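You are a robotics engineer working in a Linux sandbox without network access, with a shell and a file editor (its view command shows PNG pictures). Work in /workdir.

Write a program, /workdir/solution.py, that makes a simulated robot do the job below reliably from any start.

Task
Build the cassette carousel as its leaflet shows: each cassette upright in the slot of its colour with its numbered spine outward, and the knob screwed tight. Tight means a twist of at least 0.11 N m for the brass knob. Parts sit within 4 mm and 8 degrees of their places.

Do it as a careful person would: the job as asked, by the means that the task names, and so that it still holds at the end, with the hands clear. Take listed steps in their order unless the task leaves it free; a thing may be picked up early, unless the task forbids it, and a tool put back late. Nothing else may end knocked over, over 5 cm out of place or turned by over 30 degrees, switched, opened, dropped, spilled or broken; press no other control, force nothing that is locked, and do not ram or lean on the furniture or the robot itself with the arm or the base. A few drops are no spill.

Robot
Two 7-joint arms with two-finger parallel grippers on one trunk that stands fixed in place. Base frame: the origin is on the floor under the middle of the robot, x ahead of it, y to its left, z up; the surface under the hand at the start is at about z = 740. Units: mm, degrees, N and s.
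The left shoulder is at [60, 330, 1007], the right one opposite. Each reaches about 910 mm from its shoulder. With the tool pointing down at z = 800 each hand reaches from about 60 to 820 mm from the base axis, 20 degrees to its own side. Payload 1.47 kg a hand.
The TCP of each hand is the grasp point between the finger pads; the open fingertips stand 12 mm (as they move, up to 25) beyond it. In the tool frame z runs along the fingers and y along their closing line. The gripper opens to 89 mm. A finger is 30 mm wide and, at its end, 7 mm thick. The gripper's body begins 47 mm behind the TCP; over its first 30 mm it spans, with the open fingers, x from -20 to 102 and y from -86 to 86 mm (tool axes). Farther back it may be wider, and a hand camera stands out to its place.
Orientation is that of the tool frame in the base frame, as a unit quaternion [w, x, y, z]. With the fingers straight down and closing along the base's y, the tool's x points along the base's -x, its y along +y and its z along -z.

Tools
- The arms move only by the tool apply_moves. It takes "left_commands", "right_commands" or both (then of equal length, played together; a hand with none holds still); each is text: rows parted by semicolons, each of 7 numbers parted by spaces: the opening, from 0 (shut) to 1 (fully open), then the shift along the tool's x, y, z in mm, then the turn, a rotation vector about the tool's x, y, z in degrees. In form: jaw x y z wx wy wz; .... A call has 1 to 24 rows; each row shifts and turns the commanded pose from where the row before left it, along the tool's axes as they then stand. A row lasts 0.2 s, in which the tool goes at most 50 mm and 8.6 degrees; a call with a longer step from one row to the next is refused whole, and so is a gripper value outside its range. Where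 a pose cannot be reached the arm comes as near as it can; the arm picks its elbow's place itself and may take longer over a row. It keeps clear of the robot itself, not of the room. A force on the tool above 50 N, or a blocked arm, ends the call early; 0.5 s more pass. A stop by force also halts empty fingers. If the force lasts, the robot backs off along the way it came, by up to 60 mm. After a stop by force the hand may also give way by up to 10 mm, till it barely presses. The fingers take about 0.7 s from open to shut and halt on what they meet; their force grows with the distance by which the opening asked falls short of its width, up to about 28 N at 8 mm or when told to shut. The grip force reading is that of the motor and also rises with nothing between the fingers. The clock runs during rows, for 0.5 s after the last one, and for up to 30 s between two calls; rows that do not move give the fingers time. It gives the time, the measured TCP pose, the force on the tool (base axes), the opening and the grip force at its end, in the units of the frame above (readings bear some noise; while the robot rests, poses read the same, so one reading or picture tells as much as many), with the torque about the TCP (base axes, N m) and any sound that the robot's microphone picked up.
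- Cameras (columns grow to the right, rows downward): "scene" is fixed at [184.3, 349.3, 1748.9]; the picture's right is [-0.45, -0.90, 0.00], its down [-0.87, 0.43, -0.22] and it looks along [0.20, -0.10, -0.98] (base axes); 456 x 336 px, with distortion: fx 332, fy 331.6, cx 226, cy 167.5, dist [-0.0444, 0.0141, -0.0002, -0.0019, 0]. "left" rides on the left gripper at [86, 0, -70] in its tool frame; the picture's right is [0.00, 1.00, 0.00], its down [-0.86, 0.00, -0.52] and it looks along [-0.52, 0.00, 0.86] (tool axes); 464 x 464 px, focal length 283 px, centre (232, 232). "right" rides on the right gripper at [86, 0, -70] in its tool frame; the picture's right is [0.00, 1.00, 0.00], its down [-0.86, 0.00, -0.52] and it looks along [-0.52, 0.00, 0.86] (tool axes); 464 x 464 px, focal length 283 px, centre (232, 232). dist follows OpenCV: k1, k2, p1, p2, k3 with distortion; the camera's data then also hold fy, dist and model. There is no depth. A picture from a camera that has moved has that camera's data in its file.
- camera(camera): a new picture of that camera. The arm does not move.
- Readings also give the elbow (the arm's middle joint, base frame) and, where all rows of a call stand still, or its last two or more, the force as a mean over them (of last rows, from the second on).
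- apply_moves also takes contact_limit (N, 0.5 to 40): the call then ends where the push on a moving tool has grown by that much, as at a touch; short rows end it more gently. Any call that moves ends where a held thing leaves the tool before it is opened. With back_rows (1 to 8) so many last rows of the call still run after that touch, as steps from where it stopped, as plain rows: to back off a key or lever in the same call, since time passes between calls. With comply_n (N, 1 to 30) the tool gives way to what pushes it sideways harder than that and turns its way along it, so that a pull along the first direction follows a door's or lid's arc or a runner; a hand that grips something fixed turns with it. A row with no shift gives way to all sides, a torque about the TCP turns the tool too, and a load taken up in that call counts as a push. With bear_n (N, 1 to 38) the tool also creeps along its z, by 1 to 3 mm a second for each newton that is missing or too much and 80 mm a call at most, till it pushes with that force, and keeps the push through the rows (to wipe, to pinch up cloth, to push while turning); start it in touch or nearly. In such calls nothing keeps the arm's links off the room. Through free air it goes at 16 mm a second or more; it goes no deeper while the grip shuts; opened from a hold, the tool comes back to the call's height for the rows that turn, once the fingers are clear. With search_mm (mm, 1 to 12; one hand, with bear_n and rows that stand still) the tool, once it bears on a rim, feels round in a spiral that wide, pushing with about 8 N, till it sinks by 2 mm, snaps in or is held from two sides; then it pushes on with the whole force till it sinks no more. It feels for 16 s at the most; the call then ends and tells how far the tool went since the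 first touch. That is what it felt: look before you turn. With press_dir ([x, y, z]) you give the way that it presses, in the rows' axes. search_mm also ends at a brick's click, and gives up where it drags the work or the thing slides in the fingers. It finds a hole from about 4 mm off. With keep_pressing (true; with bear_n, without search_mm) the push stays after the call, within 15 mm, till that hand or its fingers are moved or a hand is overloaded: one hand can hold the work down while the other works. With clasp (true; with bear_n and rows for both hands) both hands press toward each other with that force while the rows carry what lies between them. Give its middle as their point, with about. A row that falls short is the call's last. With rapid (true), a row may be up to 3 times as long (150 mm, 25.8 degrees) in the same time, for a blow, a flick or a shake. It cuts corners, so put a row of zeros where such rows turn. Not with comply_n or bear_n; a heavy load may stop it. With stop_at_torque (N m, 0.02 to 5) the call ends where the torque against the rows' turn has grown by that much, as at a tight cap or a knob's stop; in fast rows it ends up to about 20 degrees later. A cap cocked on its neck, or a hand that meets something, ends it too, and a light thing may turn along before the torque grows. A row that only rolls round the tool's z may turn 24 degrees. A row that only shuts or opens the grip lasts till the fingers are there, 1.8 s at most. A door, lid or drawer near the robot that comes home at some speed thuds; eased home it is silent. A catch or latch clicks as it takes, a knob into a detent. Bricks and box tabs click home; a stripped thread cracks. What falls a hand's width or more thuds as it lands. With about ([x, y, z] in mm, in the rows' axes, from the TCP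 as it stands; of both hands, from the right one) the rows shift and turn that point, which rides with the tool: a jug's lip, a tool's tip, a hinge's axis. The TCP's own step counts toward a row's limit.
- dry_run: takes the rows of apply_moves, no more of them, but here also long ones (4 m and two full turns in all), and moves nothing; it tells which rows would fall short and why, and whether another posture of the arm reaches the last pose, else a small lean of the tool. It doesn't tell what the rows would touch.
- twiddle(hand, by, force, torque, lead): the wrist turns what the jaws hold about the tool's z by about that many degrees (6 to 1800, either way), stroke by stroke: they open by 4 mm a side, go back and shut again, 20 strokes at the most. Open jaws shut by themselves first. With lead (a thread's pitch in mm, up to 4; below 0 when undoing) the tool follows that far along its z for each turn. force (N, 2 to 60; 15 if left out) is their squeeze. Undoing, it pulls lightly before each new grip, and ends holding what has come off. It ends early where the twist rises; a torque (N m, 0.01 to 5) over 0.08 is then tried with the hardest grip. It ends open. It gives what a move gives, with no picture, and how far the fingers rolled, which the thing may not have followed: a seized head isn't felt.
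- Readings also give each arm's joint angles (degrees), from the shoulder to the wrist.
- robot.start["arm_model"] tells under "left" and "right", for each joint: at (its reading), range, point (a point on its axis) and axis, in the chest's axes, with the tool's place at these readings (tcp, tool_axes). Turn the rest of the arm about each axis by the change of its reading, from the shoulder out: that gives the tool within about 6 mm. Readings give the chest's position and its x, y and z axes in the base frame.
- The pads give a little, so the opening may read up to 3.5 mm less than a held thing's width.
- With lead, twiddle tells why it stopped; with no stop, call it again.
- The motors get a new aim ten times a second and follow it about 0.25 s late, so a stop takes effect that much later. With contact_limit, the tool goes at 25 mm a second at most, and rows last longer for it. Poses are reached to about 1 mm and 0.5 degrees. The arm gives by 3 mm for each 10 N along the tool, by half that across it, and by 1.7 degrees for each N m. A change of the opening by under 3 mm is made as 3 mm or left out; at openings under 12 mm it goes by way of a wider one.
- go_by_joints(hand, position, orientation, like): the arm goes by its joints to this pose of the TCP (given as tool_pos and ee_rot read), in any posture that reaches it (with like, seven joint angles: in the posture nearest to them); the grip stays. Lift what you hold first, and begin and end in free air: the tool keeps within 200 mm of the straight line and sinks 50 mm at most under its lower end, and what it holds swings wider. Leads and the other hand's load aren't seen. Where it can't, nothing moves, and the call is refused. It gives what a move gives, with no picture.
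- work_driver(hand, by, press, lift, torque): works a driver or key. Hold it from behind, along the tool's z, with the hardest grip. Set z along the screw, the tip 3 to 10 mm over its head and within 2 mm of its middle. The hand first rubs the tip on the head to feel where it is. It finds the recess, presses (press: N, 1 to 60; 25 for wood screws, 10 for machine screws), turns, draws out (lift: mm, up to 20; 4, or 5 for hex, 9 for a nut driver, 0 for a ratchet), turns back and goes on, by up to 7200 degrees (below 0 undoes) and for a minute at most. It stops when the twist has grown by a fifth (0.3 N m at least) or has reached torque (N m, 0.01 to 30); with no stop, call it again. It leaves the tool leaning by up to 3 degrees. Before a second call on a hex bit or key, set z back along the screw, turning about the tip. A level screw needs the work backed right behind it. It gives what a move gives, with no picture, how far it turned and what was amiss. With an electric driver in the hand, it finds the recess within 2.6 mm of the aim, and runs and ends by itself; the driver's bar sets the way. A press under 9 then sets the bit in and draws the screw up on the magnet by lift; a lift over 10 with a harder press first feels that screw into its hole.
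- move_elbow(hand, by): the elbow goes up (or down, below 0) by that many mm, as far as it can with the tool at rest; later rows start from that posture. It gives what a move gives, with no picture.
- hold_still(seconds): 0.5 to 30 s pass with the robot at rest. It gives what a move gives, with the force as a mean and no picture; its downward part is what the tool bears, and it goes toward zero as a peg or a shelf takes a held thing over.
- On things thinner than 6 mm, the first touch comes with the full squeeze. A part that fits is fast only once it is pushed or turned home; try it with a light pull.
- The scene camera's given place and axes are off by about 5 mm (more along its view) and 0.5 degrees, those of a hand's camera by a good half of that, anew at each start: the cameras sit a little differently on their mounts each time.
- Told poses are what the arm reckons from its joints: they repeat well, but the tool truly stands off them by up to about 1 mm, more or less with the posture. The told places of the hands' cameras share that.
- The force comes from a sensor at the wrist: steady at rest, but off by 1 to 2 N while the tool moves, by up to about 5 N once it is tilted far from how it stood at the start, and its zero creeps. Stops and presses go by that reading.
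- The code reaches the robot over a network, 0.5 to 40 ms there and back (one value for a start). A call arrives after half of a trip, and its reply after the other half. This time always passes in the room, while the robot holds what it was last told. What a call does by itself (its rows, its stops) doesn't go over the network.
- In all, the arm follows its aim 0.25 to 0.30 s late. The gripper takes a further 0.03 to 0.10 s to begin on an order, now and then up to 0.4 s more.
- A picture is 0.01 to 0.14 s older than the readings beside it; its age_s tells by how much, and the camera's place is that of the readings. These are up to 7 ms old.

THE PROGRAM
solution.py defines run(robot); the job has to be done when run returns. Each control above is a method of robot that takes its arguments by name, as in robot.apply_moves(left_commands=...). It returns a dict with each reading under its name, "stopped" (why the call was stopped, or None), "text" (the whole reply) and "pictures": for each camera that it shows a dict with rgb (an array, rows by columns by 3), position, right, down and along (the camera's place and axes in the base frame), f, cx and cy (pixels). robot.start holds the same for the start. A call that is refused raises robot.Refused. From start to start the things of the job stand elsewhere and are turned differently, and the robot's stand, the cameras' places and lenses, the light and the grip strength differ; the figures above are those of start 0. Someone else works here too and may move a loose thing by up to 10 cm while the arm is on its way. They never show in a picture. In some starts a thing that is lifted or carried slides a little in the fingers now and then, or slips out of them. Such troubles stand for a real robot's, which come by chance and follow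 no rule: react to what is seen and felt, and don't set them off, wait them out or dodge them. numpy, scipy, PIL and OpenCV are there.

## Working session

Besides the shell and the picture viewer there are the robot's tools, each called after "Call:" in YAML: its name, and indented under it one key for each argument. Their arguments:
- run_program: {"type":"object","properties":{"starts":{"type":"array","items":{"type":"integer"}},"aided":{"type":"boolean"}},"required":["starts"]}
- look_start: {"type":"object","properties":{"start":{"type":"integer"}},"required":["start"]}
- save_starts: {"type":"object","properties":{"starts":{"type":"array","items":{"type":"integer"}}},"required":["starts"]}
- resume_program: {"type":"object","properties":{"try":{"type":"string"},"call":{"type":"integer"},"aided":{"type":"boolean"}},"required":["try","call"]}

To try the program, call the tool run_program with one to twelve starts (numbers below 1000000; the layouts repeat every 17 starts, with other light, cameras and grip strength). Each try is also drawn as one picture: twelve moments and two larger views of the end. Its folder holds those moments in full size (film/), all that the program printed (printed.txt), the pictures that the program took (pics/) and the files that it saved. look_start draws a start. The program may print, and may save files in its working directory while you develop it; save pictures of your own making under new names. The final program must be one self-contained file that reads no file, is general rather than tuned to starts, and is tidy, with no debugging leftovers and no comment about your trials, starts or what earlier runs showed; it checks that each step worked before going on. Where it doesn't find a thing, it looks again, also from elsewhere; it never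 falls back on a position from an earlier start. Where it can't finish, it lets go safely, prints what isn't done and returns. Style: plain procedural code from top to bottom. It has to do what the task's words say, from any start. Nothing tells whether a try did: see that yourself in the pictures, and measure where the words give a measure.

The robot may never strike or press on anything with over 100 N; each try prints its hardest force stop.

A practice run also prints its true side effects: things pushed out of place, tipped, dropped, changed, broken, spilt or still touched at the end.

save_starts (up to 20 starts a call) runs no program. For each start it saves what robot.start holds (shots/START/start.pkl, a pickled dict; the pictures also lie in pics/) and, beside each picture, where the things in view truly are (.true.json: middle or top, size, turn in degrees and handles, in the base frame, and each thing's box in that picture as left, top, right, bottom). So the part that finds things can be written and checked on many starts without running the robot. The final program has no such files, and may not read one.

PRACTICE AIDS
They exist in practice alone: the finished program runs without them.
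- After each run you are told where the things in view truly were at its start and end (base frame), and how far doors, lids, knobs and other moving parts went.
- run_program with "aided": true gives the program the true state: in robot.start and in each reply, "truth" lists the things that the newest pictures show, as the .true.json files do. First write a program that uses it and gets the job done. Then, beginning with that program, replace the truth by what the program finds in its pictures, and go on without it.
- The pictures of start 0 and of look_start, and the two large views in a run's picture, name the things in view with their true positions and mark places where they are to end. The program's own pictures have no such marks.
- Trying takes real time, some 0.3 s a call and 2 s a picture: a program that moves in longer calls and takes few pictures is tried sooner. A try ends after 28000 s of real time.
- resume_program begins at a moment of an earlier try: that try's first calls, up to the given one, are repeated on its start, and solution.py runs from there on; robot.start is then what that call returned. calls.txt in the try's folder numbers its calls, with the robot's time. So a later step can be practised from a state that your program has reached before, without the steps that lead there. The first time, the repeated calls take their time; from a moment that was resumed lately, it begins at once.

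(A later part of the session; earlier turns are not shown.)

```bash
cd /workdir && cat src/a_head.py src/b_arm.py src/c_shapes.py
```

```text
"""Build the cassette carousel as its leaflet shows.

Order: bearing, platter and column onto the foot's spindle, the eight cassettes
into their slots, then the crown, and the knob screwed tight.

Units are mm, degrees and N, in the base frame. A thing's pose is a 4x4 matrix
with its origin in the middle of its underside. A hand's stance is
[x, y, z, heading, tilt, cant]: the heading is the way its camera side faces,
the tilt leans the fingers that way, and the cant is the slope of their closing line.
"""
from types import SimpleNamespace

import cv2
import numpy as np
from scipy.optimize import linear_sum_assignment
from scipy.spatial import ConvexHull, Delaunay, KDTree
from scipy.spatial.transform import Rotation

TABLE = 740.0
FULL_GAP = 89.0
UP = np.array([0.0, 0.0, 1.0])
ALL_ROUND = np.arange(0, 360, 10)
CAMERA = np.array([86.0, 0.0, -70.0])              # in the tool frame
SIGHT = np.array([-0.516, 0.0, 0.857])


class Trouble(Exception):
    """A step did not work; the message says what was seen or felt."""


# ---------------------------------------------------------------- geometry

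def unit(v):
    return v / np.maximum(np.linalg.norm(v, axis=-1, keepdims=True), 1e-9)


def wrap(angle):
    return (angle + 180.0) % 360.0 - 180.0


def azimuth(v):
    v = np.asarray(v)
    return np.degrees(np.arctan2(v[..., 1], v[..., 0]))


def level(angle):
    """The level unit vector with this azimuth."""
    a = np.radians(angle)
    return np.stack([np.cos(a), np.sin(a), np.zeros_like(a)], -1)


def pose_at(position, yaw=0.0, pitch=0.0, roll=0.0):
    pose = np.eye(4)
    pose[:3, :3] = Rotation.from_euler("ZYX", [yaw, pitch, roll], degrees=True).as_matrix()
    pose[:3, 3] = position
    return pose


def placed(pose, points):
    return np.asarray(points) @ pose[:3, :3].T + pose[:3, 3]


def plumb(heading, cant):
    """The steepest way up between the fingers."""
    slope = np.radians(cant)[..., None]
    return UP * np.cos(slope) + level(heading + 90) * np.sin(slope)


def tool_axes(heading, tilt, cant=0.0):
    """The tool's axes as matrix columns, for one stance or many."""
    ahead, up, lean = level(heading), plumb(heading, cant), np.radians(tilt)[..., None]
    x = ahead * np.cos(lean) + up * np.sin(lean)
    z = ahead * np.sin(lean) - up * np.cos(lean)
    return np.stack([x, np.cross(z, x), z], -1)


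def tool_pose(stance):
    pose = np.eye(4)
    pose[:3, :3] = tool_axes(*stance[3:])
    pose[:3, 3] = stance[:3]
    return pose


def raised(stances, by):
    out = np.array(stances, float)
    out[..., :3] += by * plumb(out[..., 3], out[..., 5])
    return out


def stances_with(point, at, headings, tilts):
    """All stances of these headings and tilts that bring a point of the tool to a place."""
    heading, tilt = (g.ravel() for g in np.meshgrid(np.asarray(headings, float), np.asarray(tilts, float)))
    return np.column_stack([at - tool_axes(heading, tilt) @ np.asarray(point, float), heading, tilt, 0 * tilt])


def swung(stances, axis, angle):
    """The stances turned about an upright axis."""
    out = np.array(stances, float)
    out[..., :3] = placed(pose_at(axis, angle), out[..., :3] - axis)
    out[..., 3] += angle
    return out


def apart(pose, other):
    return np.linalg.norm(pose[:3, 3] - other[:3, 3])


def lean_of(pose):
    return np.degrees(np.arccos(np.clip(pose[2, 2], -1, 1)))


def spun(pose, angle):
    """A pose turned about its own z."""
    return pose @ pose_at([0, 0, 0], angle)


def in_steps(stances, step, turn=8.0):
    """The way through these stances, cut into short steps; the first stance is left out."""
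    out = []
    for a, b in zip(stances[:-1], stances[1:]):
        d = b - a
        d[3] = wrap(d[3])
        count = int(np.ceil(max(np.linalg.norm(d[:3]) / step, np.linalg.norm(d[3:]) / turn, 1)))
        out += [a + d * k / count for k in range(1, count + 1)]
    return np.array(out)


# ---------------------------------------------------------------- the arms

def arm_of(start, hand):
    """One arm's joint axes and tool in the base frame, at the joint angles of the start."""
    model = start["arm_model"][hand]
    chest, chest_axes = np.array(start["chest position"]), np.array(start["chest axes"])
    points = chest + np.array(model["point"]) @ chest_axes
    axes = unit(np.array(model["axis"]) @ chest_axes)
    tool = (np.array(model["tool_axes"]) @ chest_axes).T
    return SimpleNamespace(
        points=points, axes=axes, at=np.array(model["at"]), limits=np.array(model["range"]),
        tcp=chest + np.array(model["tcp"]) @ chest_axes, tool=tool, shoulder=points[0],
        hand=hand, outboard=np.sign(points[0, 1]), gap=start[hand + "_finger_gap"])


def bearing_from(arm, points):
    return azimuth(np.asarray(points)[..., :2] - arm.shoulder[:2])


def links(arm, joints):
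    """Joint points, joint axes and the tool for each row of joint angles."""
    turn, shift = np.tile(np.eye(3), (len(joints), 1, 1)), np.zeros((len(joints), 3))
    points, axes = [], []
    for k in range(7):
        points.append(turn @ arm.points[k] + shift)
        axes.append(turn @ arm.axes[k])
        turn = Rotation.from_rotvec(axes[k] * (joints[:, k, None] - arm.at[k]), degrees=True).as_matrix() @ turn
        shift = points[k] - turn @ arm.points[k]
    return SimpleNamespace(points=np.stack(points, 1), axes=np.stack(axes, 1),
                           tcp=turn @ arm.tcp + shift, tool=turn @ arm.tool)


def postures(arm, stances, seed=None):
    """Joint angles for each stance, with the elbow up and no farther out than the shoulder.

    Also gives the room that is left, in degrees, to the joints' ends and to the
    stretched elbow and wrist; it is below zero where the stance can't be had.
    """
    wanted = tool_axes(*stances[:, 3:].T)
    outward = bearing_from(arm, stances)
    if seed is None:
        seed = np.tile([0.0, 5, 0, 105, 0, 70, 0], (len(stances), 1))
        seed[:, 0] = -arm.outboard * outward
        seed[:, 6] = arm.outboard * wrap(stances[:, 3] - outward)
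    joints = np.array(seed, float)
    for _ in range(30):
        now = links(arm, joints)
        moves = np.cross(now.axes, now.tcp[:, None] - now.points) * np.pi / 180
        turn = Rotation.from_matrix(wanted @ now.tool.transpose(0, 2, 1)).as_rotvec(degrees=True)
        miss = np.hstack([stances[:, :3] - now.tcp, 4 * turn])
        elbow_out = np.maximum((now.points[:, 3, 1] - arm.shoulder[1]) * arm.outboard + 15, 0)
        elbow_moves = np.cross(now.axes, now.points[:, 3:4] - now.points)[..., 1] * np.pi / 180 * arm.outboard
        elbow_moves *= (np.arange(7) < 3) * (elbow_out > 0)[:, None]
        wishes = np.stack([0.03 * elbow_moves, np.broadcast_to(0.02 * np.eye(7)[2], joints.shape)], -1)
        slope = np.concatenate([moves, 4 * now.axes, wishes], -1)
        error = np.column_stack([miss, -0.03 * elbow_out, -0.02 * joints[:, 2]])
        damping = 1e-3 + 0.05 * np.linalg.norm(miss, axis=1)
        normal = slope @ slope.transpose(0, 2, 1) + damping[:, None, None] * np.eye(7)
        step = np.linalg.solve(normal, slope @ error[..., None])[..., 0]
        joints += step / np.maximum(np.abs(step).max(1, keepdims=True) / 15, 1)
    room = np.min([*(joints - arm.limits[:, 0]).T - 8, *(arm.limits[:, 1] - joints).T - 8,
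                   joints[:, 3] - 42, np.abs(joints[:, 5]) - 12], axis=0)
    return joints, np.where(np.linalg.norm(miss, axis=1) < 2, room, -100)


def fingertip(gap):
    """How far the fingertips stand beyond the TCP at this opening."""
    return np.interp(gap, [0, 18, 40, 54, 67, 89], [25.0, 25.3, 24.2, 22.5, 19.6, 12.3])


def reading(job, what):
    return np.array(job.reply[f"{job.arm.hand}_{what}"], float)


def measured_pose(job):
    w, x, y, z = reading(job, "ee_rot")
    pose = np.eye(4)
    pose[:3, :3] = Rotation.from_quat([x, y, z, w]).as_matrix()
    pose[:3, 3] = reading(job, "tool_pos")
    return pose


def stance_now(job):
    pose = measured_pose(job)
    return np.array([*pose[:3, 3], azimuth(pose[:3, 1]) + 90,
                     *np.degrees([np.arctan2(pose[2, 0], -pose[2, 2]), np.arcsin(pose[2, 1])])])


def call(job, control, **arguments):
    """Use one of the robot's controls; gives the reason why it stopped early, or None."""
    try:
        job.reply = getattr(job.robot, control)(**arguments)
    except job.robot.Refused as refusal:
        raise Trouble(f"a move was refused: {refusal}") from None
    trace(job, control, arguments)
    if job.held and reading(job, "finger_gap") < job.width - 7:
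        name, job.held = job.held, None
        job.poses[name] = measured_pose(job) @ job.grip
        job.lost.add(name)
        raise Trouble(f"the {name} left the fingers")
    return job.reply["stopped"]


def send(job, rows, **options):
    """Play rows of shifts and turns in the tool's axes."""
    jaw = job.arm.gap / FULL_GAP
    for first in range(0, len(rows), 24):
        text = "; ".join(" ".join(f"{v:.3f}" for v in (jaw, *row)) for row in rows[first:first + 24])
        stopped = call(job, "apply_moves", **{job.arm.hand + "_commands": text}, **options)
        if stopped:
            return stopped
    return None


def shift(job, by, step, **options):
    """Shift the hand by so much in the base frame, in rows of this length."""
    count = max(int(np.ceil(np.linalg.norm(by) / step)), 1)
    return send(job, [[*np.asarray(by) @ measured_pose(job)[:3, :3] / count, 0, 0, 0]] * count, **options)


def follow(job, stances, step=30.0, **options):
    """Go through the stances in straight lines, from where the hand is measured to be."""
    rows, last = [], measured_pose(job)
    for stance in in_steps([stance_now(job), *stances], step, turn=7.0):
        pose = tool_pose(stance)
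        change = np.linalg.inv(last) @ pose
        turn = Rotation.from_matrix(change[:3, :3]).as_rotvec(degrees=True)
        parts = int(np.ceil(max(np.linalg.norm(turn), 1e-6) / 8.4))
        rows += [[*change[:3, 3] / parts, *turn / parts]] * parts
        last = pose
    return send(job, rows, **options)


def go(job, stance, step=30.0, **options):
    """Go straight to a stance through free air."""
    for _ in range(3):
        stopped = follow(job, [stance], step, **options)
        if stopped and "left the tool" in stopped:
            continue
        if stopped or apart(measured_pose(job), tool_pose(stance)) < 2.5:
            break
    if stopped or apart(measured_pose(job), tool_pose(stance)) > 8:
        raise Trouble("the hand met something on its way" if stopped else "the hand can't reach that far")


def swing_to(job, joints):
    chain = links(job.arm, joints[None])
    x, y, z, w = Rotation.from_matrix(chain.tool[0]).as_quat().tolist()
    stopped = call(job, "go_by_joints", hand=job.arm.hand, position=chain.tcp[0].tolist(),
                   orientation=[w, x, y, z], like=joints.tolist())
    if stopped:
        raise Trouble(f"the arm was stopped on its way: {stopped}")


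def set_gap(job, gap):
    if gap != job.arm.gap:
        job.arm.gap = gap
        send(job, [[0] * 6])

# ---------------------------------------------------------------- shapes of the parts

def convex(corners):
    """A convex piece: its bounding planes, and points along its edges with the two faces at each."""
    hull = ConvexHull(corners)
    normals, rows = hull.equations[:, :3], []
    for face, (vertices, neighbours) in enumerate(zip(hull.simplices, hull.neighbors)):
        for k, other in enumerate(neighbours):
            if other > face and normals[face] @ normals[other] < 0.99999:
                a, b = hull.points[np.delete(vertices, k)]
                count = int(np.ceil(np.linalg.norm(b - a) / 4))
                rows += [[a + (b - a) * (i + 0.5) / count, (b - a) / count, normals[face], normals[other]]
                         for i in range(count)]
    return SimpleNamespace(planes=np.unique(hull.equations.round(5), axis=0), edges=np.array(rows),
                           corners=hull.points)


def lathe(*profile):
    """A round piece from (radius, height) pairs."""
    sides = 24 if max(r for r, _ in profile) < 8 else 48
    ring = level(np.arange(sides) * 360 / sides) * (1 + (np.pi / sides) ** 2 / 3)
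    return convex(np.vstack([ring * r + UP * z for r, z in profile]))


def block(xs, ys, zs, yaw=0.0):
    return convex(placed(pose_at([0, 0, 0], yaw), [[x, y, z] for x in xs for y in ys for z in zs]))


def shape(*pieces):
    corners = np.vstack([p.corners for p in pieces])
    return SimpleNamespace(pieces=pieces, edges=np.vstack([p.edges for p in pieces]), corners=corners,
                           height=corners[:, 2].max(), radius=np.linalg.norm(corners[:, :2], axis=1).max())


def moved_piece(piece, pose):
    normals = piece.planes[:, :3] @ pose[:3, :3].T
    edges = piece.edges @ pose[:3, :3].T
    edges[:, 0] += pose[:3, 3]
    return SimpleNamespace(planes=np.column_stack([normals, piece.planes[:, 3] - normals @ pose[:3, 3]]),
                           edges=edges, corners=placed(pose, piece.corners))


def bore(height):
    return lathe((5.5, -0.05), (5.5, height + 0.05))


def trough(yaw):
    """One of the platter's slots: two side walls, the outer wall and the inner tab."""
    return [block((45, 102), (9.3, 11.8), (3, 20.3), yaw), block((45, 102), (-9.3, -11.8), (3, 20.3), yaw),
            block((102, 104.9), (-12.5, 12.5), (3, 20.8), yaw), block((26.8, 29.3), (-8.2, 8.2), (3, 20.8), yaw)]


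SLOTS = ["red", "orange", "yellow", "green", "teal", "blue", "purple", "pink"]    # anticlockwise
HUES = np.array([357, 27, 49, 130, 182, 222, 270, 330])
CASSETTE = shape(block((-34.5, 34.5), (-8.3, 8.3), (0, 109)))                      # the spine faces +x
CASSETTE_TOP = shape(block((-34.5, 34.5), (-8.3, 8.3), (108.9, 109)))
RACK_PLACES = [(x, y, 4) for x in (-52, 52) for y in (-69, -23, 23, 69)]
RACK_TOPS = shape(*[block((x - 34.5, x + 34.5), (y - 8.3, y + 8.3), (z + 108.9, z + 109)) for x, y, z in RACK_PLACES])
RACK = shape(block((-95, 95), (-94, 94), (0, 4.5)),
             *[block((x - 30, x + 30), (y + 9.4 * side, y + 15.2 * side), (0, 17.5)) for x, y, _ in RACK_PLACES for side in (-1, 1)])
LEAFLET = shape(convex(np.array([[x, y, z] for y in (-210, 210) for x, z in ((0, 0), (193, 0), (186, 265))], float)))
SLOT = shape(block((27, 105), (-12, 12), (3, 21)))
DISC = [lathe((107.8, 0), (107.8, 5.3)), lathe((20.8, 1), (20.8, 46.3)), bore(46.3)]
SHAPES = {
    "foot": shape(lathe((66, 0), (66, 9.6), (63.5, 12.3), (12, 20.5)),
                  lathe((4.9, 15), (4.9, 170)), lathe((4.2, 165), (4.2, 180.5), (3.2, 181.5))),
    "bearing": shape(lathe((20.5, 0), (20.5, 11.3)), bore(11.3)),
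    "platter": shape(*DISC, *[piece for k in range(8) for piece in trough(45 * k)]),
    "column": shape(lathe((13.7, 0), (13.7, 72)), bore(72)),
    "crown": shape(lathe((41.8, 0), (41.8, 5.7)), lathe((19.8, 1), (19.8, 19.8)), bore(19.8)),
    "knob": shape(lathe((11.2, 0), (11.2, 16)), lathe((13.7, 13), (15.8, 16), (15.8, 25.8), (13.6, 29), (6.3, 31))),
    **{colour: CASSETTE for colour in SLOTS}}

# Where each part belongs on the carousel, whose x runs along the red slot.
SEATS = {
    **{name: pose_at([0, 0, z]) for name, z in
       (("foot", 0), ("bearing", 20.5), ("platter", 32), ("column", 78), ("crown", 150), ("knob", 170))},
    **{colour: pose_at(level(45 * k) * 66 + 37 * UP, 45 * k) for k, colour in enumerate(SLOTS)}}
ORDER = ["foot", "bearing", "platter", "column", "green", "yellow", "orange", "red",
         "pink", "purple", "blue", "teal", "crown", "knob"]
EITHER_WAY_UP = ("bearing", "column")
STUD_TOP, SHOULDER, SLOT_LIP = TABLE + 182, TABLE + 170, TABLE + 53

# How wide each part is where it's gripped, and how far above its underside the fingers end.
GRIPS = {"foot": (9.8, 153), "bearing": (41, 1.5), "platter": (41.6, 27.7), "column": (27.4, 50),
         "crown": (39.6, 7.5), "knob": (31.6, 10.5), **{colour: (16.6, 82) for colour in SLOTS}}


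# Where else a part can be gripped: its width there, how far that stretches to each side of its axis, and up it.
WAISTS = {"bearing": [(41, 0, 2, 9)], "platter": [(41.6, 0, 29, 44)],
          "column": [(27.4, 0, 3, 69)], "crown": [(39.6, 0, 8, 18), (83.6, 0, 1, 5)], "knob": [(31.6, 0, 17, 25)],
          **{colour: [(16.6, 32, 3, 106), (69, 6, 3, 106)] for colour in SLOTS}}

# The leans with which a part can be let go on the table, and how far each leaves it from standing right.
RESTS = {"bearing": {0: 0, 180: 0, 30: 1}, "platter": {0: 0}, "column": {0: 0, 180: 0, 90: 6},
         "crown": {0: 0, 30: 1, 60: 2, 180: 8}, "knob": {0: 0, 12: 1, 90: 6}, **{colour: {0: 0, 90: 6} for colour in SLOTS}}


def cassette_skin():
    """Points on a cassette about its middle, their normals, and how each counts the four maps of colour_maps."""
    coloured, white, label, dark = (1, 0, 0, -0.3), (-0.3, 0.6, 0, -0.25), (0.3, 1, 0, -0.3), (-0.6, -0.6, 0.3, -0.2)
    heights, rows = np.linspace(3, 106, 12), []
    for side in (-1, 1):
        for x in (-32, -22, -11, 0, 11, 22, 32):
            rows += [[x, 8.3 * side, z, 0, side, 0, *(white if abs(x) < 28 and 6 < z < 52 else coloured)] for z in heights]
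            rows += [[x, y, 54.5 + 54.5 * side, 0, 0, side, *coloured] for y in (-4, 4)]
        rows += [[34.5, 3 * side, z, 1, 0, 0, *(label if 31 < z < 104 else coloured)] for z in heights]
        rows += [[-34.5, 3 * side, z, -1, 0, 0, *dark] for z in heights]
    rows = np.float32(rows)
    return SimpleNamespace(points=rows[:, :3] - np.float32(54.5 * UP), normals=rows[:, 3:6], weights=rows[:, 6:] / 40)


SKIN = cassette_skin()


def shape_of(job, name):
    """A part's shape; the foot's takes in what has been put on its spindle."""
    if name != "foot":
        return SHAPES[name]
    return shape(*[moved_piece(piece, SEATS[part]) for part in ["foot", *job.built[1:]] if part not in SLOTS
                   for piece in SHAPES[part].pieces])


def middle_of(name, pose):
    return placed(pose, SHAPES[name].height / 2 * UP)


def pose_of(job, name):
    if name == job.held:
        return measured_pose(job) @ job.grip
    return job.poses["foot"] @ SEATS[name] if name in job.built else job.poses[name]
```

```bash
cd /workdir && cat src/d_vision.py src/e_find.py
```

```text
# ---------------------------------------------------------------- pictures

def corrected(view, lens):
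    """The camera's true axes (as rows) and place, given how it sits off its told mount."""
    axes = Rotation.from_rotvec(lens[3:], degrees=True).as_matrix().T @ view.told_axes
    return axes, view.told_position + lens[:3] @ view.told_axes


def project(view, points):
    seen = (points - view.position.astype(points.dtype)) @ view.axes.T.astype(points.dtype)
    return seen[..., :2] * (view.focal / np.maximum(seen[..., 2:], 1)) + view.centre.astype(points.dtype)


def sample(image, pixels):
    flat = pixels.reshape(-1, pixels.shape[-2], 2).astype(np.float32)
    values = [cv2.remap(image, flat[k:k + 30000], None, cv2.INTER_LINEAR) for k in range(0, len(flat), 30000)]
    return np.concatenate(values).reshape(*pixels.shape[:-1], -1)


def clear_of_fingers(view, tool, gap):
    """A mask of the pixels that the hand's own fingers and body leave free."""
    mask = np.ones(view.rgb.shape[:2], np.uint8)
    tip, inner = fingertip(gap), gap / 2
    parts = [[(x, y, -44) for x in (-30, 24) for y in (-55, 55)] + [(x, y, -68) for x in (-30, 24) for y in (-55, 55)]]
    for side in (-1, 1):
        parts.append([(x, side * (inner + y), tip + z) for x in (-16, 16)
                      for y, z in ((-0.5, 1), (8, 1), (13, -14), (13, -42), (-0.5, -42))])
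        parts.append([(x, side * (inner + y), z) for x in (-14, 14)
                      for y, z in ((0, tip - 38), (16, tip - 36), (44, -50), (44, -64), (-inner + 4, -56))])
    for corners in parts:
        pixels = project(view, placed(tool, np.array(corners, float)))
        cv2.fillConvexPoly(mask, cv2.convexHull(pixels.round().astype(np.int32)), 0)
    return cv2.erode(mask, np.ones((5, 5), np.uint8), borderValue=0).astype(np.float32)


def make_view(picture, lens, tool, gap):
    """A picture with its camera, and maps of its edges' directions that don't depend on the light."""
    view = SimpleNamespace(
        told_axes=np.array([picture["right"], picture["down"], picture["along"]]),
        told_position=np.array(picture["position"]), focal=float(picture["f"]),
        centre=np.array([picture["cx"] - 0.5, picture["cy"] - 0.5]), tool=tool,
        rgb=cv2.GaussianBlur(picture["rgb"].astype(np.float32), (0, 0), 0.7))
    view.axes, view.position = corrected(view, lens)
    free = clear_of_fingers(view, tool, gap)
    slope = (cv2.Scharr(view.rgb, -1, 1, 0) + 1j * cv2.Scharr(view.rgb, -1, 0, 1)) / 32
    doubled = np.sum(slope ** 2, -1)
    energy = np.abs(doubled).astype(np.float32)
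    floor = (1.5 + 0.02 * view.rgb.mean(-1)) ** 2
    around = cv2.GaussianBlur(energy, (0, 0), 3.0) + floor
    doubled = doubled / np.sqrt((energy + floor) * around) * free
    view.sharp = np.dstack([doubled.real, doubled.imag, free]).astype(np.float32)
    view.soft = cv2.GaussianBlur(view.sharp, (0, 0), 1.6) * np.float32([1.6, 1.6, 1])
    return view


def look(job):
    send(job, [[0] * 6])
    picture = job.robot.camera(camera=job.arm.hand)["pictures"][job.arm.hand]
    keep(job, picture)
    return make_view(picture, job.lens, measured_pose(job), float(reading(job, "finger_gap")))


def hidden(points, eye, pieces):
    """Which points have one of these pieces between them and the eye."""
    out = np.zeros(len(points), bool)
    for piece in pieces:
        depth = points @ piece.planes[:, :3].T + piece.planes[:, 3] + 0.02
        rate = (eye - points) @ piece.planes[:, :3].T
        crossing = -depth / np.where(np.abs(rate) < 1e-9, 1e-9, rate)
        enters = np.where(rate < 0, crossing, 0).max(1)
        leaves = np.where(rate >= 0, crossing, 1).min(1)
        out |= np.maximum(enters, 0) < leaves
    return out


def outline(model, pose, view, blockers=()):
    """The model's visible edge points, each with its doubled direction in the picture and its weight."""
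    eye = placed(np.linalg.inv(pose), view.position)
    points, tangents, first, second = model.edges.transpose(1, 0, 2)
    facing = [np.sum(normals * (eye - points), -1) > 0 for normals in (first, second)]
    rim = facing[0] != facing[1]
    keep = np.flatnonzero(rim | (facing[0] & (np.sum(first * second, -1) < 0.3)))
    keep = keep[~hidden(points[keep], eye, model.pieces)]
    for other, other_pose in blockers:
        back = np.linalg.inv(other_pose)
        keep = keep[~hidden(placed(back @ pose, points[keep]), placed(back, view.position), other.pieces)]
    world = placed(pose, points[keep])
    run = project(view, placed(pose, points[keep] + tangents[keep])) - project(view, world)
    normal = run[:, 1] - 1j * run[:, 0]
    weight = np.minimum(np.abs(normal), 12) * np.where(rim[keep], 1.0, 0.5)
    doubled = np.exp(2j * np.angle(normal)) * weight
    return world.astype(np.float32), np.column_stack([doubled.real, doubled.imag, weight]).astype(np.float32)


def match(view, edge_map, points, weights):
    """For each set of outline points: the edge evidence found, and the length of outline in view."""
    if not len(weights):
        return np.zeros((2, len(points)))
    found = np.einsum("knc,nc->ck", sample(edge_map, project(view, points)), weights)
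    return np.array([found[0] + found[1], found[2]])


def in_view(view, point, margin=40):
    pixel = project(view, np.asarray(point, float))
    return bool(np.all(pixel > -margin) and np.all(pixel < np.array(view.rgb.shape[1::-1]) + margin))


def scan(model, views, spots, poses):
    """Try the model, lying as in each of the poses, at every spot; gives the fits, spots by poses."""
    sums = np.zeros((2, len(spots), len(poses)))
    tiles = np.unique(spots[:, :2] // 60, axis=0, return_inverse=True)[1].ravel()
    for tile in range(tiles.max() + 1):
        members = np.flatnonzero(tiles == tile)
        middle = spots[members].mean(0)
        shifts = (spots[members] - middle)[:, None].astype(np.float32)
        for view in views:
            if in_view(view, middle):
                for k, pose in enumerate(poses):
                    points, weights = outline(model, pose_at(middle) @ pose, view)
                    stride = len(points) // 70 + 1
                    sums[:, members, k] += match(view, view.soft, points[::stride] + shifts, weights[::stride] * stride)
    return sums[0] / (sums[1] + 4 * model.radius)


def refine(model, pose, views, spread, axes=np.eye(3), blockers=(), pivot=None):
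    """The best fit near this pose, and the pose that gives it. The spread is how far to shift along and turn about the axes."""
    random = np.random.default_rng(0)
    spread = np.array(spread, float)
    if pivot is None:
        pivot = placed(pose, [0, 0, model.height / 2])

    def moved(change):
        out = np.eye(4)
        out[:3, :3] = Rotation.from_rotvec(axes @ change[3:], degrees=True).as_matrix()
        out[:3, 3] = pivot - out[:3, :3] @ pivot + axes @ change[:3]
        return out @ pose

    mean, scatter = np.zeros(6), np.diag(spread)
    for turn in range(12):
        if turn % 4 == 0:
            base, lines = mean, [outline(model, moved(mean), view, blockers) for view in views]
        changes = mean + random.standard_normal((160, 6)) @ scatter
        shift, spin = (np.float32((changes - base)[:, k:k + 3] @ axes.T)[:, None] for k in (0, 3))
        sums = np.zeros((2, len(changes)))
        for view, (points, weights) in zip(views, lines):
            tried = points + shift + np.cross(np.radians(spin), points - np.float32(pivot + axes @ base[:3]))
            sums += match(view, view.soft if turn < 3 else view.sharp, tried, weights)
        fits = sums[0] / (sums[1] + model.radius * np.clip(len(views), 1, 4))
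        best = np.argsort(0.01 * np.sum((changes / np.maximum(spread, 1e-9)) ** 2, 1) - fits)[:20]
        scatter = 1.1 * np.linalg.qr((changes[best] - (changes[best].mean(0) + mean) / 2) / np.sqrt(20), "r")
        mean = changes[best].mean(0)
    return float(fits[best].mean()), moved(mean)



def edge_misses(view, points, weights, reach):
    """For outline points: how far across the outline the picture's edge lies, in pixels, how plain
    that edge is, and how the miss changes as the point moves along the camera's axes."""
    half = np.arctan2(weights[:, 1], weights[:, 0]) / 2
    normals = np.column_stack([np.cos(half), np.sin(half)])
    steps = np.arange(-reach, reach + 0.1, 0.5)
    found = sample(view.sharp, project(view, points)[:, None] + steps[:, None] * normals[:, None])
    strength = np.einsum("nsc,nc->ns", found, weights * [1, 1, 0]) / np.maximum(weights[:, 2:], 1e-6)
    peaks = (strength[:, 1:-1] > strength[:, :-2]) & (strength[:, 1:-1] >= strength[:, 2:])
    best = np.argmax(peaks * strength[:, 1:-1] * np.exp(-0.7 * (steps[1:-1] / reach) ** 2), 1)
    rows = np.arange(len(points))
    before, top, after = (strength[rows, best + k] for k in range(3))
    miss = steps[best + 1] + 0.25 * (after - before) / np.maximum(2 * top - before - after, 1e-6)
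    plain = peaks[rows, best] * np.clip(top - 0.4, 0, 1) * weights[:, 2] * (found[..., 2].min(1) > 0.9)
    seen = (points - view.position) @ view.axes.T
    slope = np.column_stack([normals, -np.sum(normals * seen[:, :2], 1) / seen[:, 2]]) * view.focal / seen[:, 2:]
    return np.clip(miss, -reach, reach), plain * (seen[:, 2] > 30), slope, seen


def calibrate(views, things, lens, reaches=(6, 5, 4, 3, 2.5, 2, 2)):
    """How the camera sits on its mount, from things at rest on the table seen from several sides.

    The things, as [model, pose] pairs, and the views are corrected along the way.
    """
    prior = np.concatenate([[3, 3, 3, 0.3, 0.3, 0.3], np.tile([20, 20, 0.5, 10], len(things)),
                            np.tile([0.4, 0.4, 0.4, 0.04, 0.04, 0.04], len(views))])
    state = np.zeros(len(prior))
    state[:6] = lens
    first = [pose for _, pose in things]
    of_view = 6 + 4 * len(things) + 6 * np.arange(len(views))[:, None] + np.arange(6)
    for reach in reaches:
        normal, pull = np.diag(1.0 / prior ** 2), -state / prior ** 2
        for view, own in zip(views, of_view):
            view.axes, view.position = corrected(view, state[:6] + state[own])
            for k, (model, pose) in enumerate(things):
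                if not in_view(view, pose[:3, 3]):
                    continue
                points, weights = outline(model, pose, view)
                miss, plain, slope, seen = edge_misses(view, points, weights, reach)
                camera = -np.hstack([slope, np.radians(np.cross(seen, slope))])
                shift = slope @ view.axes
                jacobian = np.column_stack([camera, camera, shift, np.radians(np.cross(points - pose[:3, 3], shift)[:, 2])])
                trust = 0.2 * plain / (1 + (3 * miss / reach) ** 2) ** 2
                columns = np.concatenate([np.arange(6), own, 6 + 4 * k + np.arange(4)])
                normal[np.ix_(columns, columns)] += jacobian.T @ (jacobian * trust[:, None])
                pull[columns] += jacobian.T @ (trust * miss)
        state += np.linalg.solve(normal, pull)
        for thing, pose, change in zip(things, first, state[6:6 + 4 * len(things)].reshape(-1, 4)):
            thing[1] = pose_at(pose[:3, 3] + change[:3], change[3]) @ pose_at(-pose[:3, 3]) @ pose
    return state[:6]

# ---------------------------------------------------------------- finding the parts

def grid(low, high, step, z=TABLE):
    x, y = np.meshgrid(np.arange(low[0], high[0], step), np.arange(low[1], high[1], step))
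    return np.column_stack([x.ravel(), y.ravel(), np.full(x.size, z)])


def colours_at(view, points):
    """The colour at each point; not a number where the picture doesn't show it."""
    pixels = project(view, points)[:, None]
    return np.where(sample(view.sharp, pixels)[:, 0, 2:] > 0.9, sample(view.rgb, pixels)[:, 0], np.nan)


def tints_in(rgb):
    """Hue and saturation as one complex number."""
    return rgb.dot(np.exp(2j * np.pi * np.arange(3) / 3)) / (rgb.max(-1) + 8)


def tint_at(views, points):
    """The tint at each point, as the median of the pictures that show it."""
    rgb = np.ma.masked_invalid([colours_at(view, points) for view in views])
    turned = tints_in(rgb)
    return (np.ma.median(turned.real, 0) + 1j * np.ma.median(turned.imag, 0)).filled(0)


def tint_of(views, pose, low, high):
    """The tint of a patch of a thing, given by two of its corners."""
    patch = np.random.default_rng(0).uniform(low, high, (30, 3))
    return tint_at(views, placed(pose, patch)).mean()


def candidates(model, views, spots, poses, count, blockers=()):
    """The best few places for the model among the spots, each refined, as (fit, pose), best first."""
    fits, found = scan(model, views, spots, poses), []
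    while len(found) < count and fits.max() > 0.1:
        spot, k = np.unravel_index(fits.argmax(), fits.shape)
        pose = pose_at(spots[spot]) @ poses[k]
        near = [view for view in views if in_view(view, spots[spot], 100)]
        found.append(refine(model, pose, near, [3, 3, 0, 0, 0, 4 * (len(poses) > 1)], blockers=blockers))
        fits[np.linalg.norm(spots - spots[spot], axis=1) < 25] = 0
    return sorted(found, key=lambda pair: -pair[0])


def with_red_ahead(pose, views, lift=0.0, filled=()):
    """A pose on the platter's axis, turned by whole slots so that its x runs along the red one."""
    tints = [[tint_of(views, pose @ pose_at(lift * UP, 45 * k), (50, -6, z), (95, 6, z)) for k in range(8)] for z in (12, 114)]
    agree = [sum(np.real(tints[colour in filled][(k + i) % 8] * np.exp(-1j * np.radians(HUES[i])))
                 for i, colour in enumerate(SLOTS)) for k in range(8)]
    agree[0] += 0.3
    return spun(pose, 45 * np.argmax(agree))


def turned_to_fit(model, pose, views, blockers=(), lift=0.0, filled=()):
    """The fit and pose of something with the platter's slots on it, once its axis is known."""
    turns = [pose_at(-pose[:3, 3]) @ spun(pose, yaw) for yaw in range(0, 45, 2)]
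    best = turns[scan(model, views, pose[None, :3, 3], turns).argmax()]
    fit, pose = refine(model, pose_at(pose[:3, 3]) @ best, views, [2, 2, 0, 0, 0, 2], pose[:3, :3], blockers)
    return fit, with_red_ahead(pose, views, lift, filled)


def spine_lightness(views, pose):
    """How light the narrow side on a cassette's +x looks: the spine has a label, the back is dark."""
    patch = placed(pose, np.random.default_rng(0).uniform((34.5, -6, 80), (34.5, 6, 106), (30, 3)))
    facing = [view for view in views if unit(view.position - patch[0]) @ pose[:3, 0] > 0.15]
    seen = np.ma.masked_invalid([colours_at(view, patch) / np.median(view.rgb) for view in facing])
    return float(np.ma.median(seen.max(-1))) if seen.count() else 1.0


def find_rack(views, spots):
    """The rack by the tops of its cassettes; gives its pose, and the pose of each colour."""
    vivid = spots[np.abs(tint_at(views, spots + 113 * UP) - tint_at(views, spots[::50]).mean()) > 0.3]
    crowd = KDTree(vivid).query_ball_point(spots, 100, return_length=True)
    spots = spots[crowd > 0.75 * crowd.max()]
    for fit, rack in candidates(RACK_TOPS, views, spots, [pose_at([0, 0, 0], yaw) for yaw in range(0, 180, 4)], 3):
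        places = [rack @ pose_at(place) for place in RACK_PLACES]
        turned = [spun(place, 180) for place in places]
        if sum(spine_lightness(views, a) - spine_lightness(views, b) for a, b in zip(places, turned)) < 0:
            places = turned
        tints = np.array([tint_of(views, place, (-28, -5, 109), (28, 5, 109)) for place in places])
        off = np.abs(wrap(np.degrees(np.angle(tints))[:, None] - HUES))
        which, colours = linear_sum_assignment(off ** 2)
        log("rack", len(spots), fit, off[which, colours], [round(spine_lightness(views, a), 1) for a in places])
        if off[which, colours].max() < 25:
            return rack, {SLOTS[k]: places[i] for i, k in zip(which, colours)}
    return None, {}


def covered(view, things):
    """A mask of the pixels that these things, as (model, pose) pairs, take up."""
    mask = np.zeros(view.rgb.shape[:2], np.uint8)
    for model, pose in things:
        for piece in model.pieces:
            pixels = np.clip(project(view, placed(pose, piece.corners)), -2000, 2000)
            cv2.fillConvexPoly(mask, cv2.convexHull(pixels.round().astype(np.int32)), 1)
    return cv2.dilate(mask, np.ones((5, 5), np.uint8))


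def colour_maps(view, tints, name, others, alike):
    """Where a picture shows this cassette's colour, where white, where dark, and where the lack of them counts.

    Other things may hide the cassette, and some of them are alike in colour.
    """
    tint, light = tints_in(view.rgb), view.rgb.max(-1) / np.median(view.rgb.max(-1))
    nearness = {key: np.exp(-np.abs(tint - value) / 0.05) for key, value in {**tints, "grey": 0.3 * tints["table"]}.items()}
    own, grey = (nearness[key] / sum(nearness.values()) for key in (name, "grey"))
    maps = np.dstack([own * (1 - covered(view, alike)), grey * np.clip(3 * light - 1.8, 0, 1),
                      np.clip(3 - 4 * light, 0, 1) * (1 - own), 1 - 0.5 * covered(view, others)])
    return np.float32(maps * view.sharp[..., 2:])


def skin_fits(views, maps, middles, turns):
    """How well the colours of a cassette fit the pictures, for each of these middles and turns."""
    middles, turns = np.float32(middles), np.float32(turns.as_matrix())
    points = middles[:, None] + SKIN.points @ turns.transpose(0, 2, 1)
    total = np.zeros(len(middles))
    for view, colours in zip(views, maps):
        facing = np.einsum("ni,nij->nj", unit(np.float32(view.position) - middles), turns) @ SKIN.normals.T
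        total += np.einsum("np,npc,pc->n", np.maximum(facing - 0.15, 0) ** 0.7, sample(colours, project(view, points)), SKIN.weights)
    return total / len(views) - 0.02 * np.maximum(TABLE - points[..., 2].min(1), 0)


def fit_cassette(views, maps, spot, blockers):
    """The fit and pose of a cassette that lies near this spot, whichever way: first by its colours, then by its edges."""
    random, found = np.random.default_rng(0), []
    flips = Rotation.from_rotvec(np.vstack([np.zeros(3), 180 * np.eye(3)]), degrees=True)
    maps = [cv2.GaussianBlur(colours, (0, 0), 2) for colours in maps]
    for _ in range(5):
        middles, turns = spot + 18 * random.standard_normal((1500, 3)), Rotation.random(1500, random)
        for spread in np.geomspace(12, 1.5, 16):
            parents = np.argsort(-skin_fits(views, maps, middles, turns))[np.arange(600) % 40]
            jolts = spread * random.standard_normal((600, 6)) * (np.arange(600) >= 40)[:, None]
            middles = middles[parents] + 0.6 * jolts[:, :3]
            turns = turns[parents] * Rotation.from_rotvec(jolts[:, 3:], degrees=True) * flips[np.maximum(np.arange(600) // 40 - 11, 0)]
        pose = pose_at(middles[0])
        pose[:3, :3] = turns[0].as_matrix()
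        pose = pose @ pose_at(-54.5 * UP)
        for spread in ([3, 3, 3, 3, 3, 3], [1, 1, 1, 1, 1, 1]):
            fit, pose = refine(CASSETTE, pose, views, spread, blockers=blockers)
        colours = skin_fits(views, maps, np.tile(placed(pose, 54.5 * UP), (4, 1)), Rotation.from_matrix(pose[:3, :3]) * flips)
        flip = np.eye(4)
        flip[:3, :3] = flips[np.argmax(colours)].as_matrix()
        found.append((fit + colours.max(), fit, pose @ pose_at(54.5 * UP) @ flip @ pose_at(-54.5 * UP)))
        log("    skin", fit, colours, placed(pose, 54.5 * UP), lean_of(found[-1][2]))
    total, fit, pose = max(found, key=lambda triple: triple[0])
    return fit * (total - fit > 0.05), pose


def lying(model, leans, step):
    """Poses of a round part with these leans, toward every side, its middle over the origin and its lowest point at zero."""
    poses = []
    for lean in leans:
        pose = pose_at([0, 0, 0], 0, lean) @ pose_at(-model.height / 2 * UP)
        pose = pose_at(-placed(pose, model.corners)[:, 2].min() * UP) @ pose
        poses += [pose_at([0, 0, 0], yaw) @ pose for yaw in range(0, 360 if lean % 180 else 1, step)]
    return poses


def fit_round(model, leans, views, spot, blockers):
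    """The fit and pose of a round part that lies near this spot, whichever way; standing on the table is the likeliest."""
    around = grid(spot[:2] - 12, spot[:2] + 13, 3, 0)
    fit, pose = (candidates(model, views, around + TABLE * UP, [np.eye(4)], 1, blockers) or [(0, pose_at(spot))])[0]
    found = [(fit + 0.08, fit, pose)]
    for lean in leans:
        poses = lying(model, [lean], 12)
        floor = spot[2] - placed(poses[0], model.height / 2 * UP)[2]
        spots = np.vstack([around + z * UP for z in np.arange(max(floor - 15, TABLE), max(floor + 16, TABLE + 4), 3)])
        fits = scan(model, views, spots, poses)
        place, k = np.unravel_index(fits.argmax(), fits.shape)
        pose = pose_at(spots[place]) @ poses[k]
        for spread in ([2, 2, 2, 6, 6, 0], [1, 1, 1, 2, 2, 0]):
            fit, pose = refine(model, pose, views, spread, pose[:3, :3], blockers)
        found.append((fit - 0.1 * max(TABLE - 1.5 - placed(pose, model.corners)[:, 2].min(), 0), fit, pose))
    log("    round", [(round(fit, 2), round(lean_of(pose))) for _, fit, pose in found])
    return max(found, key=lambda triple: triple[0])[1:]
```

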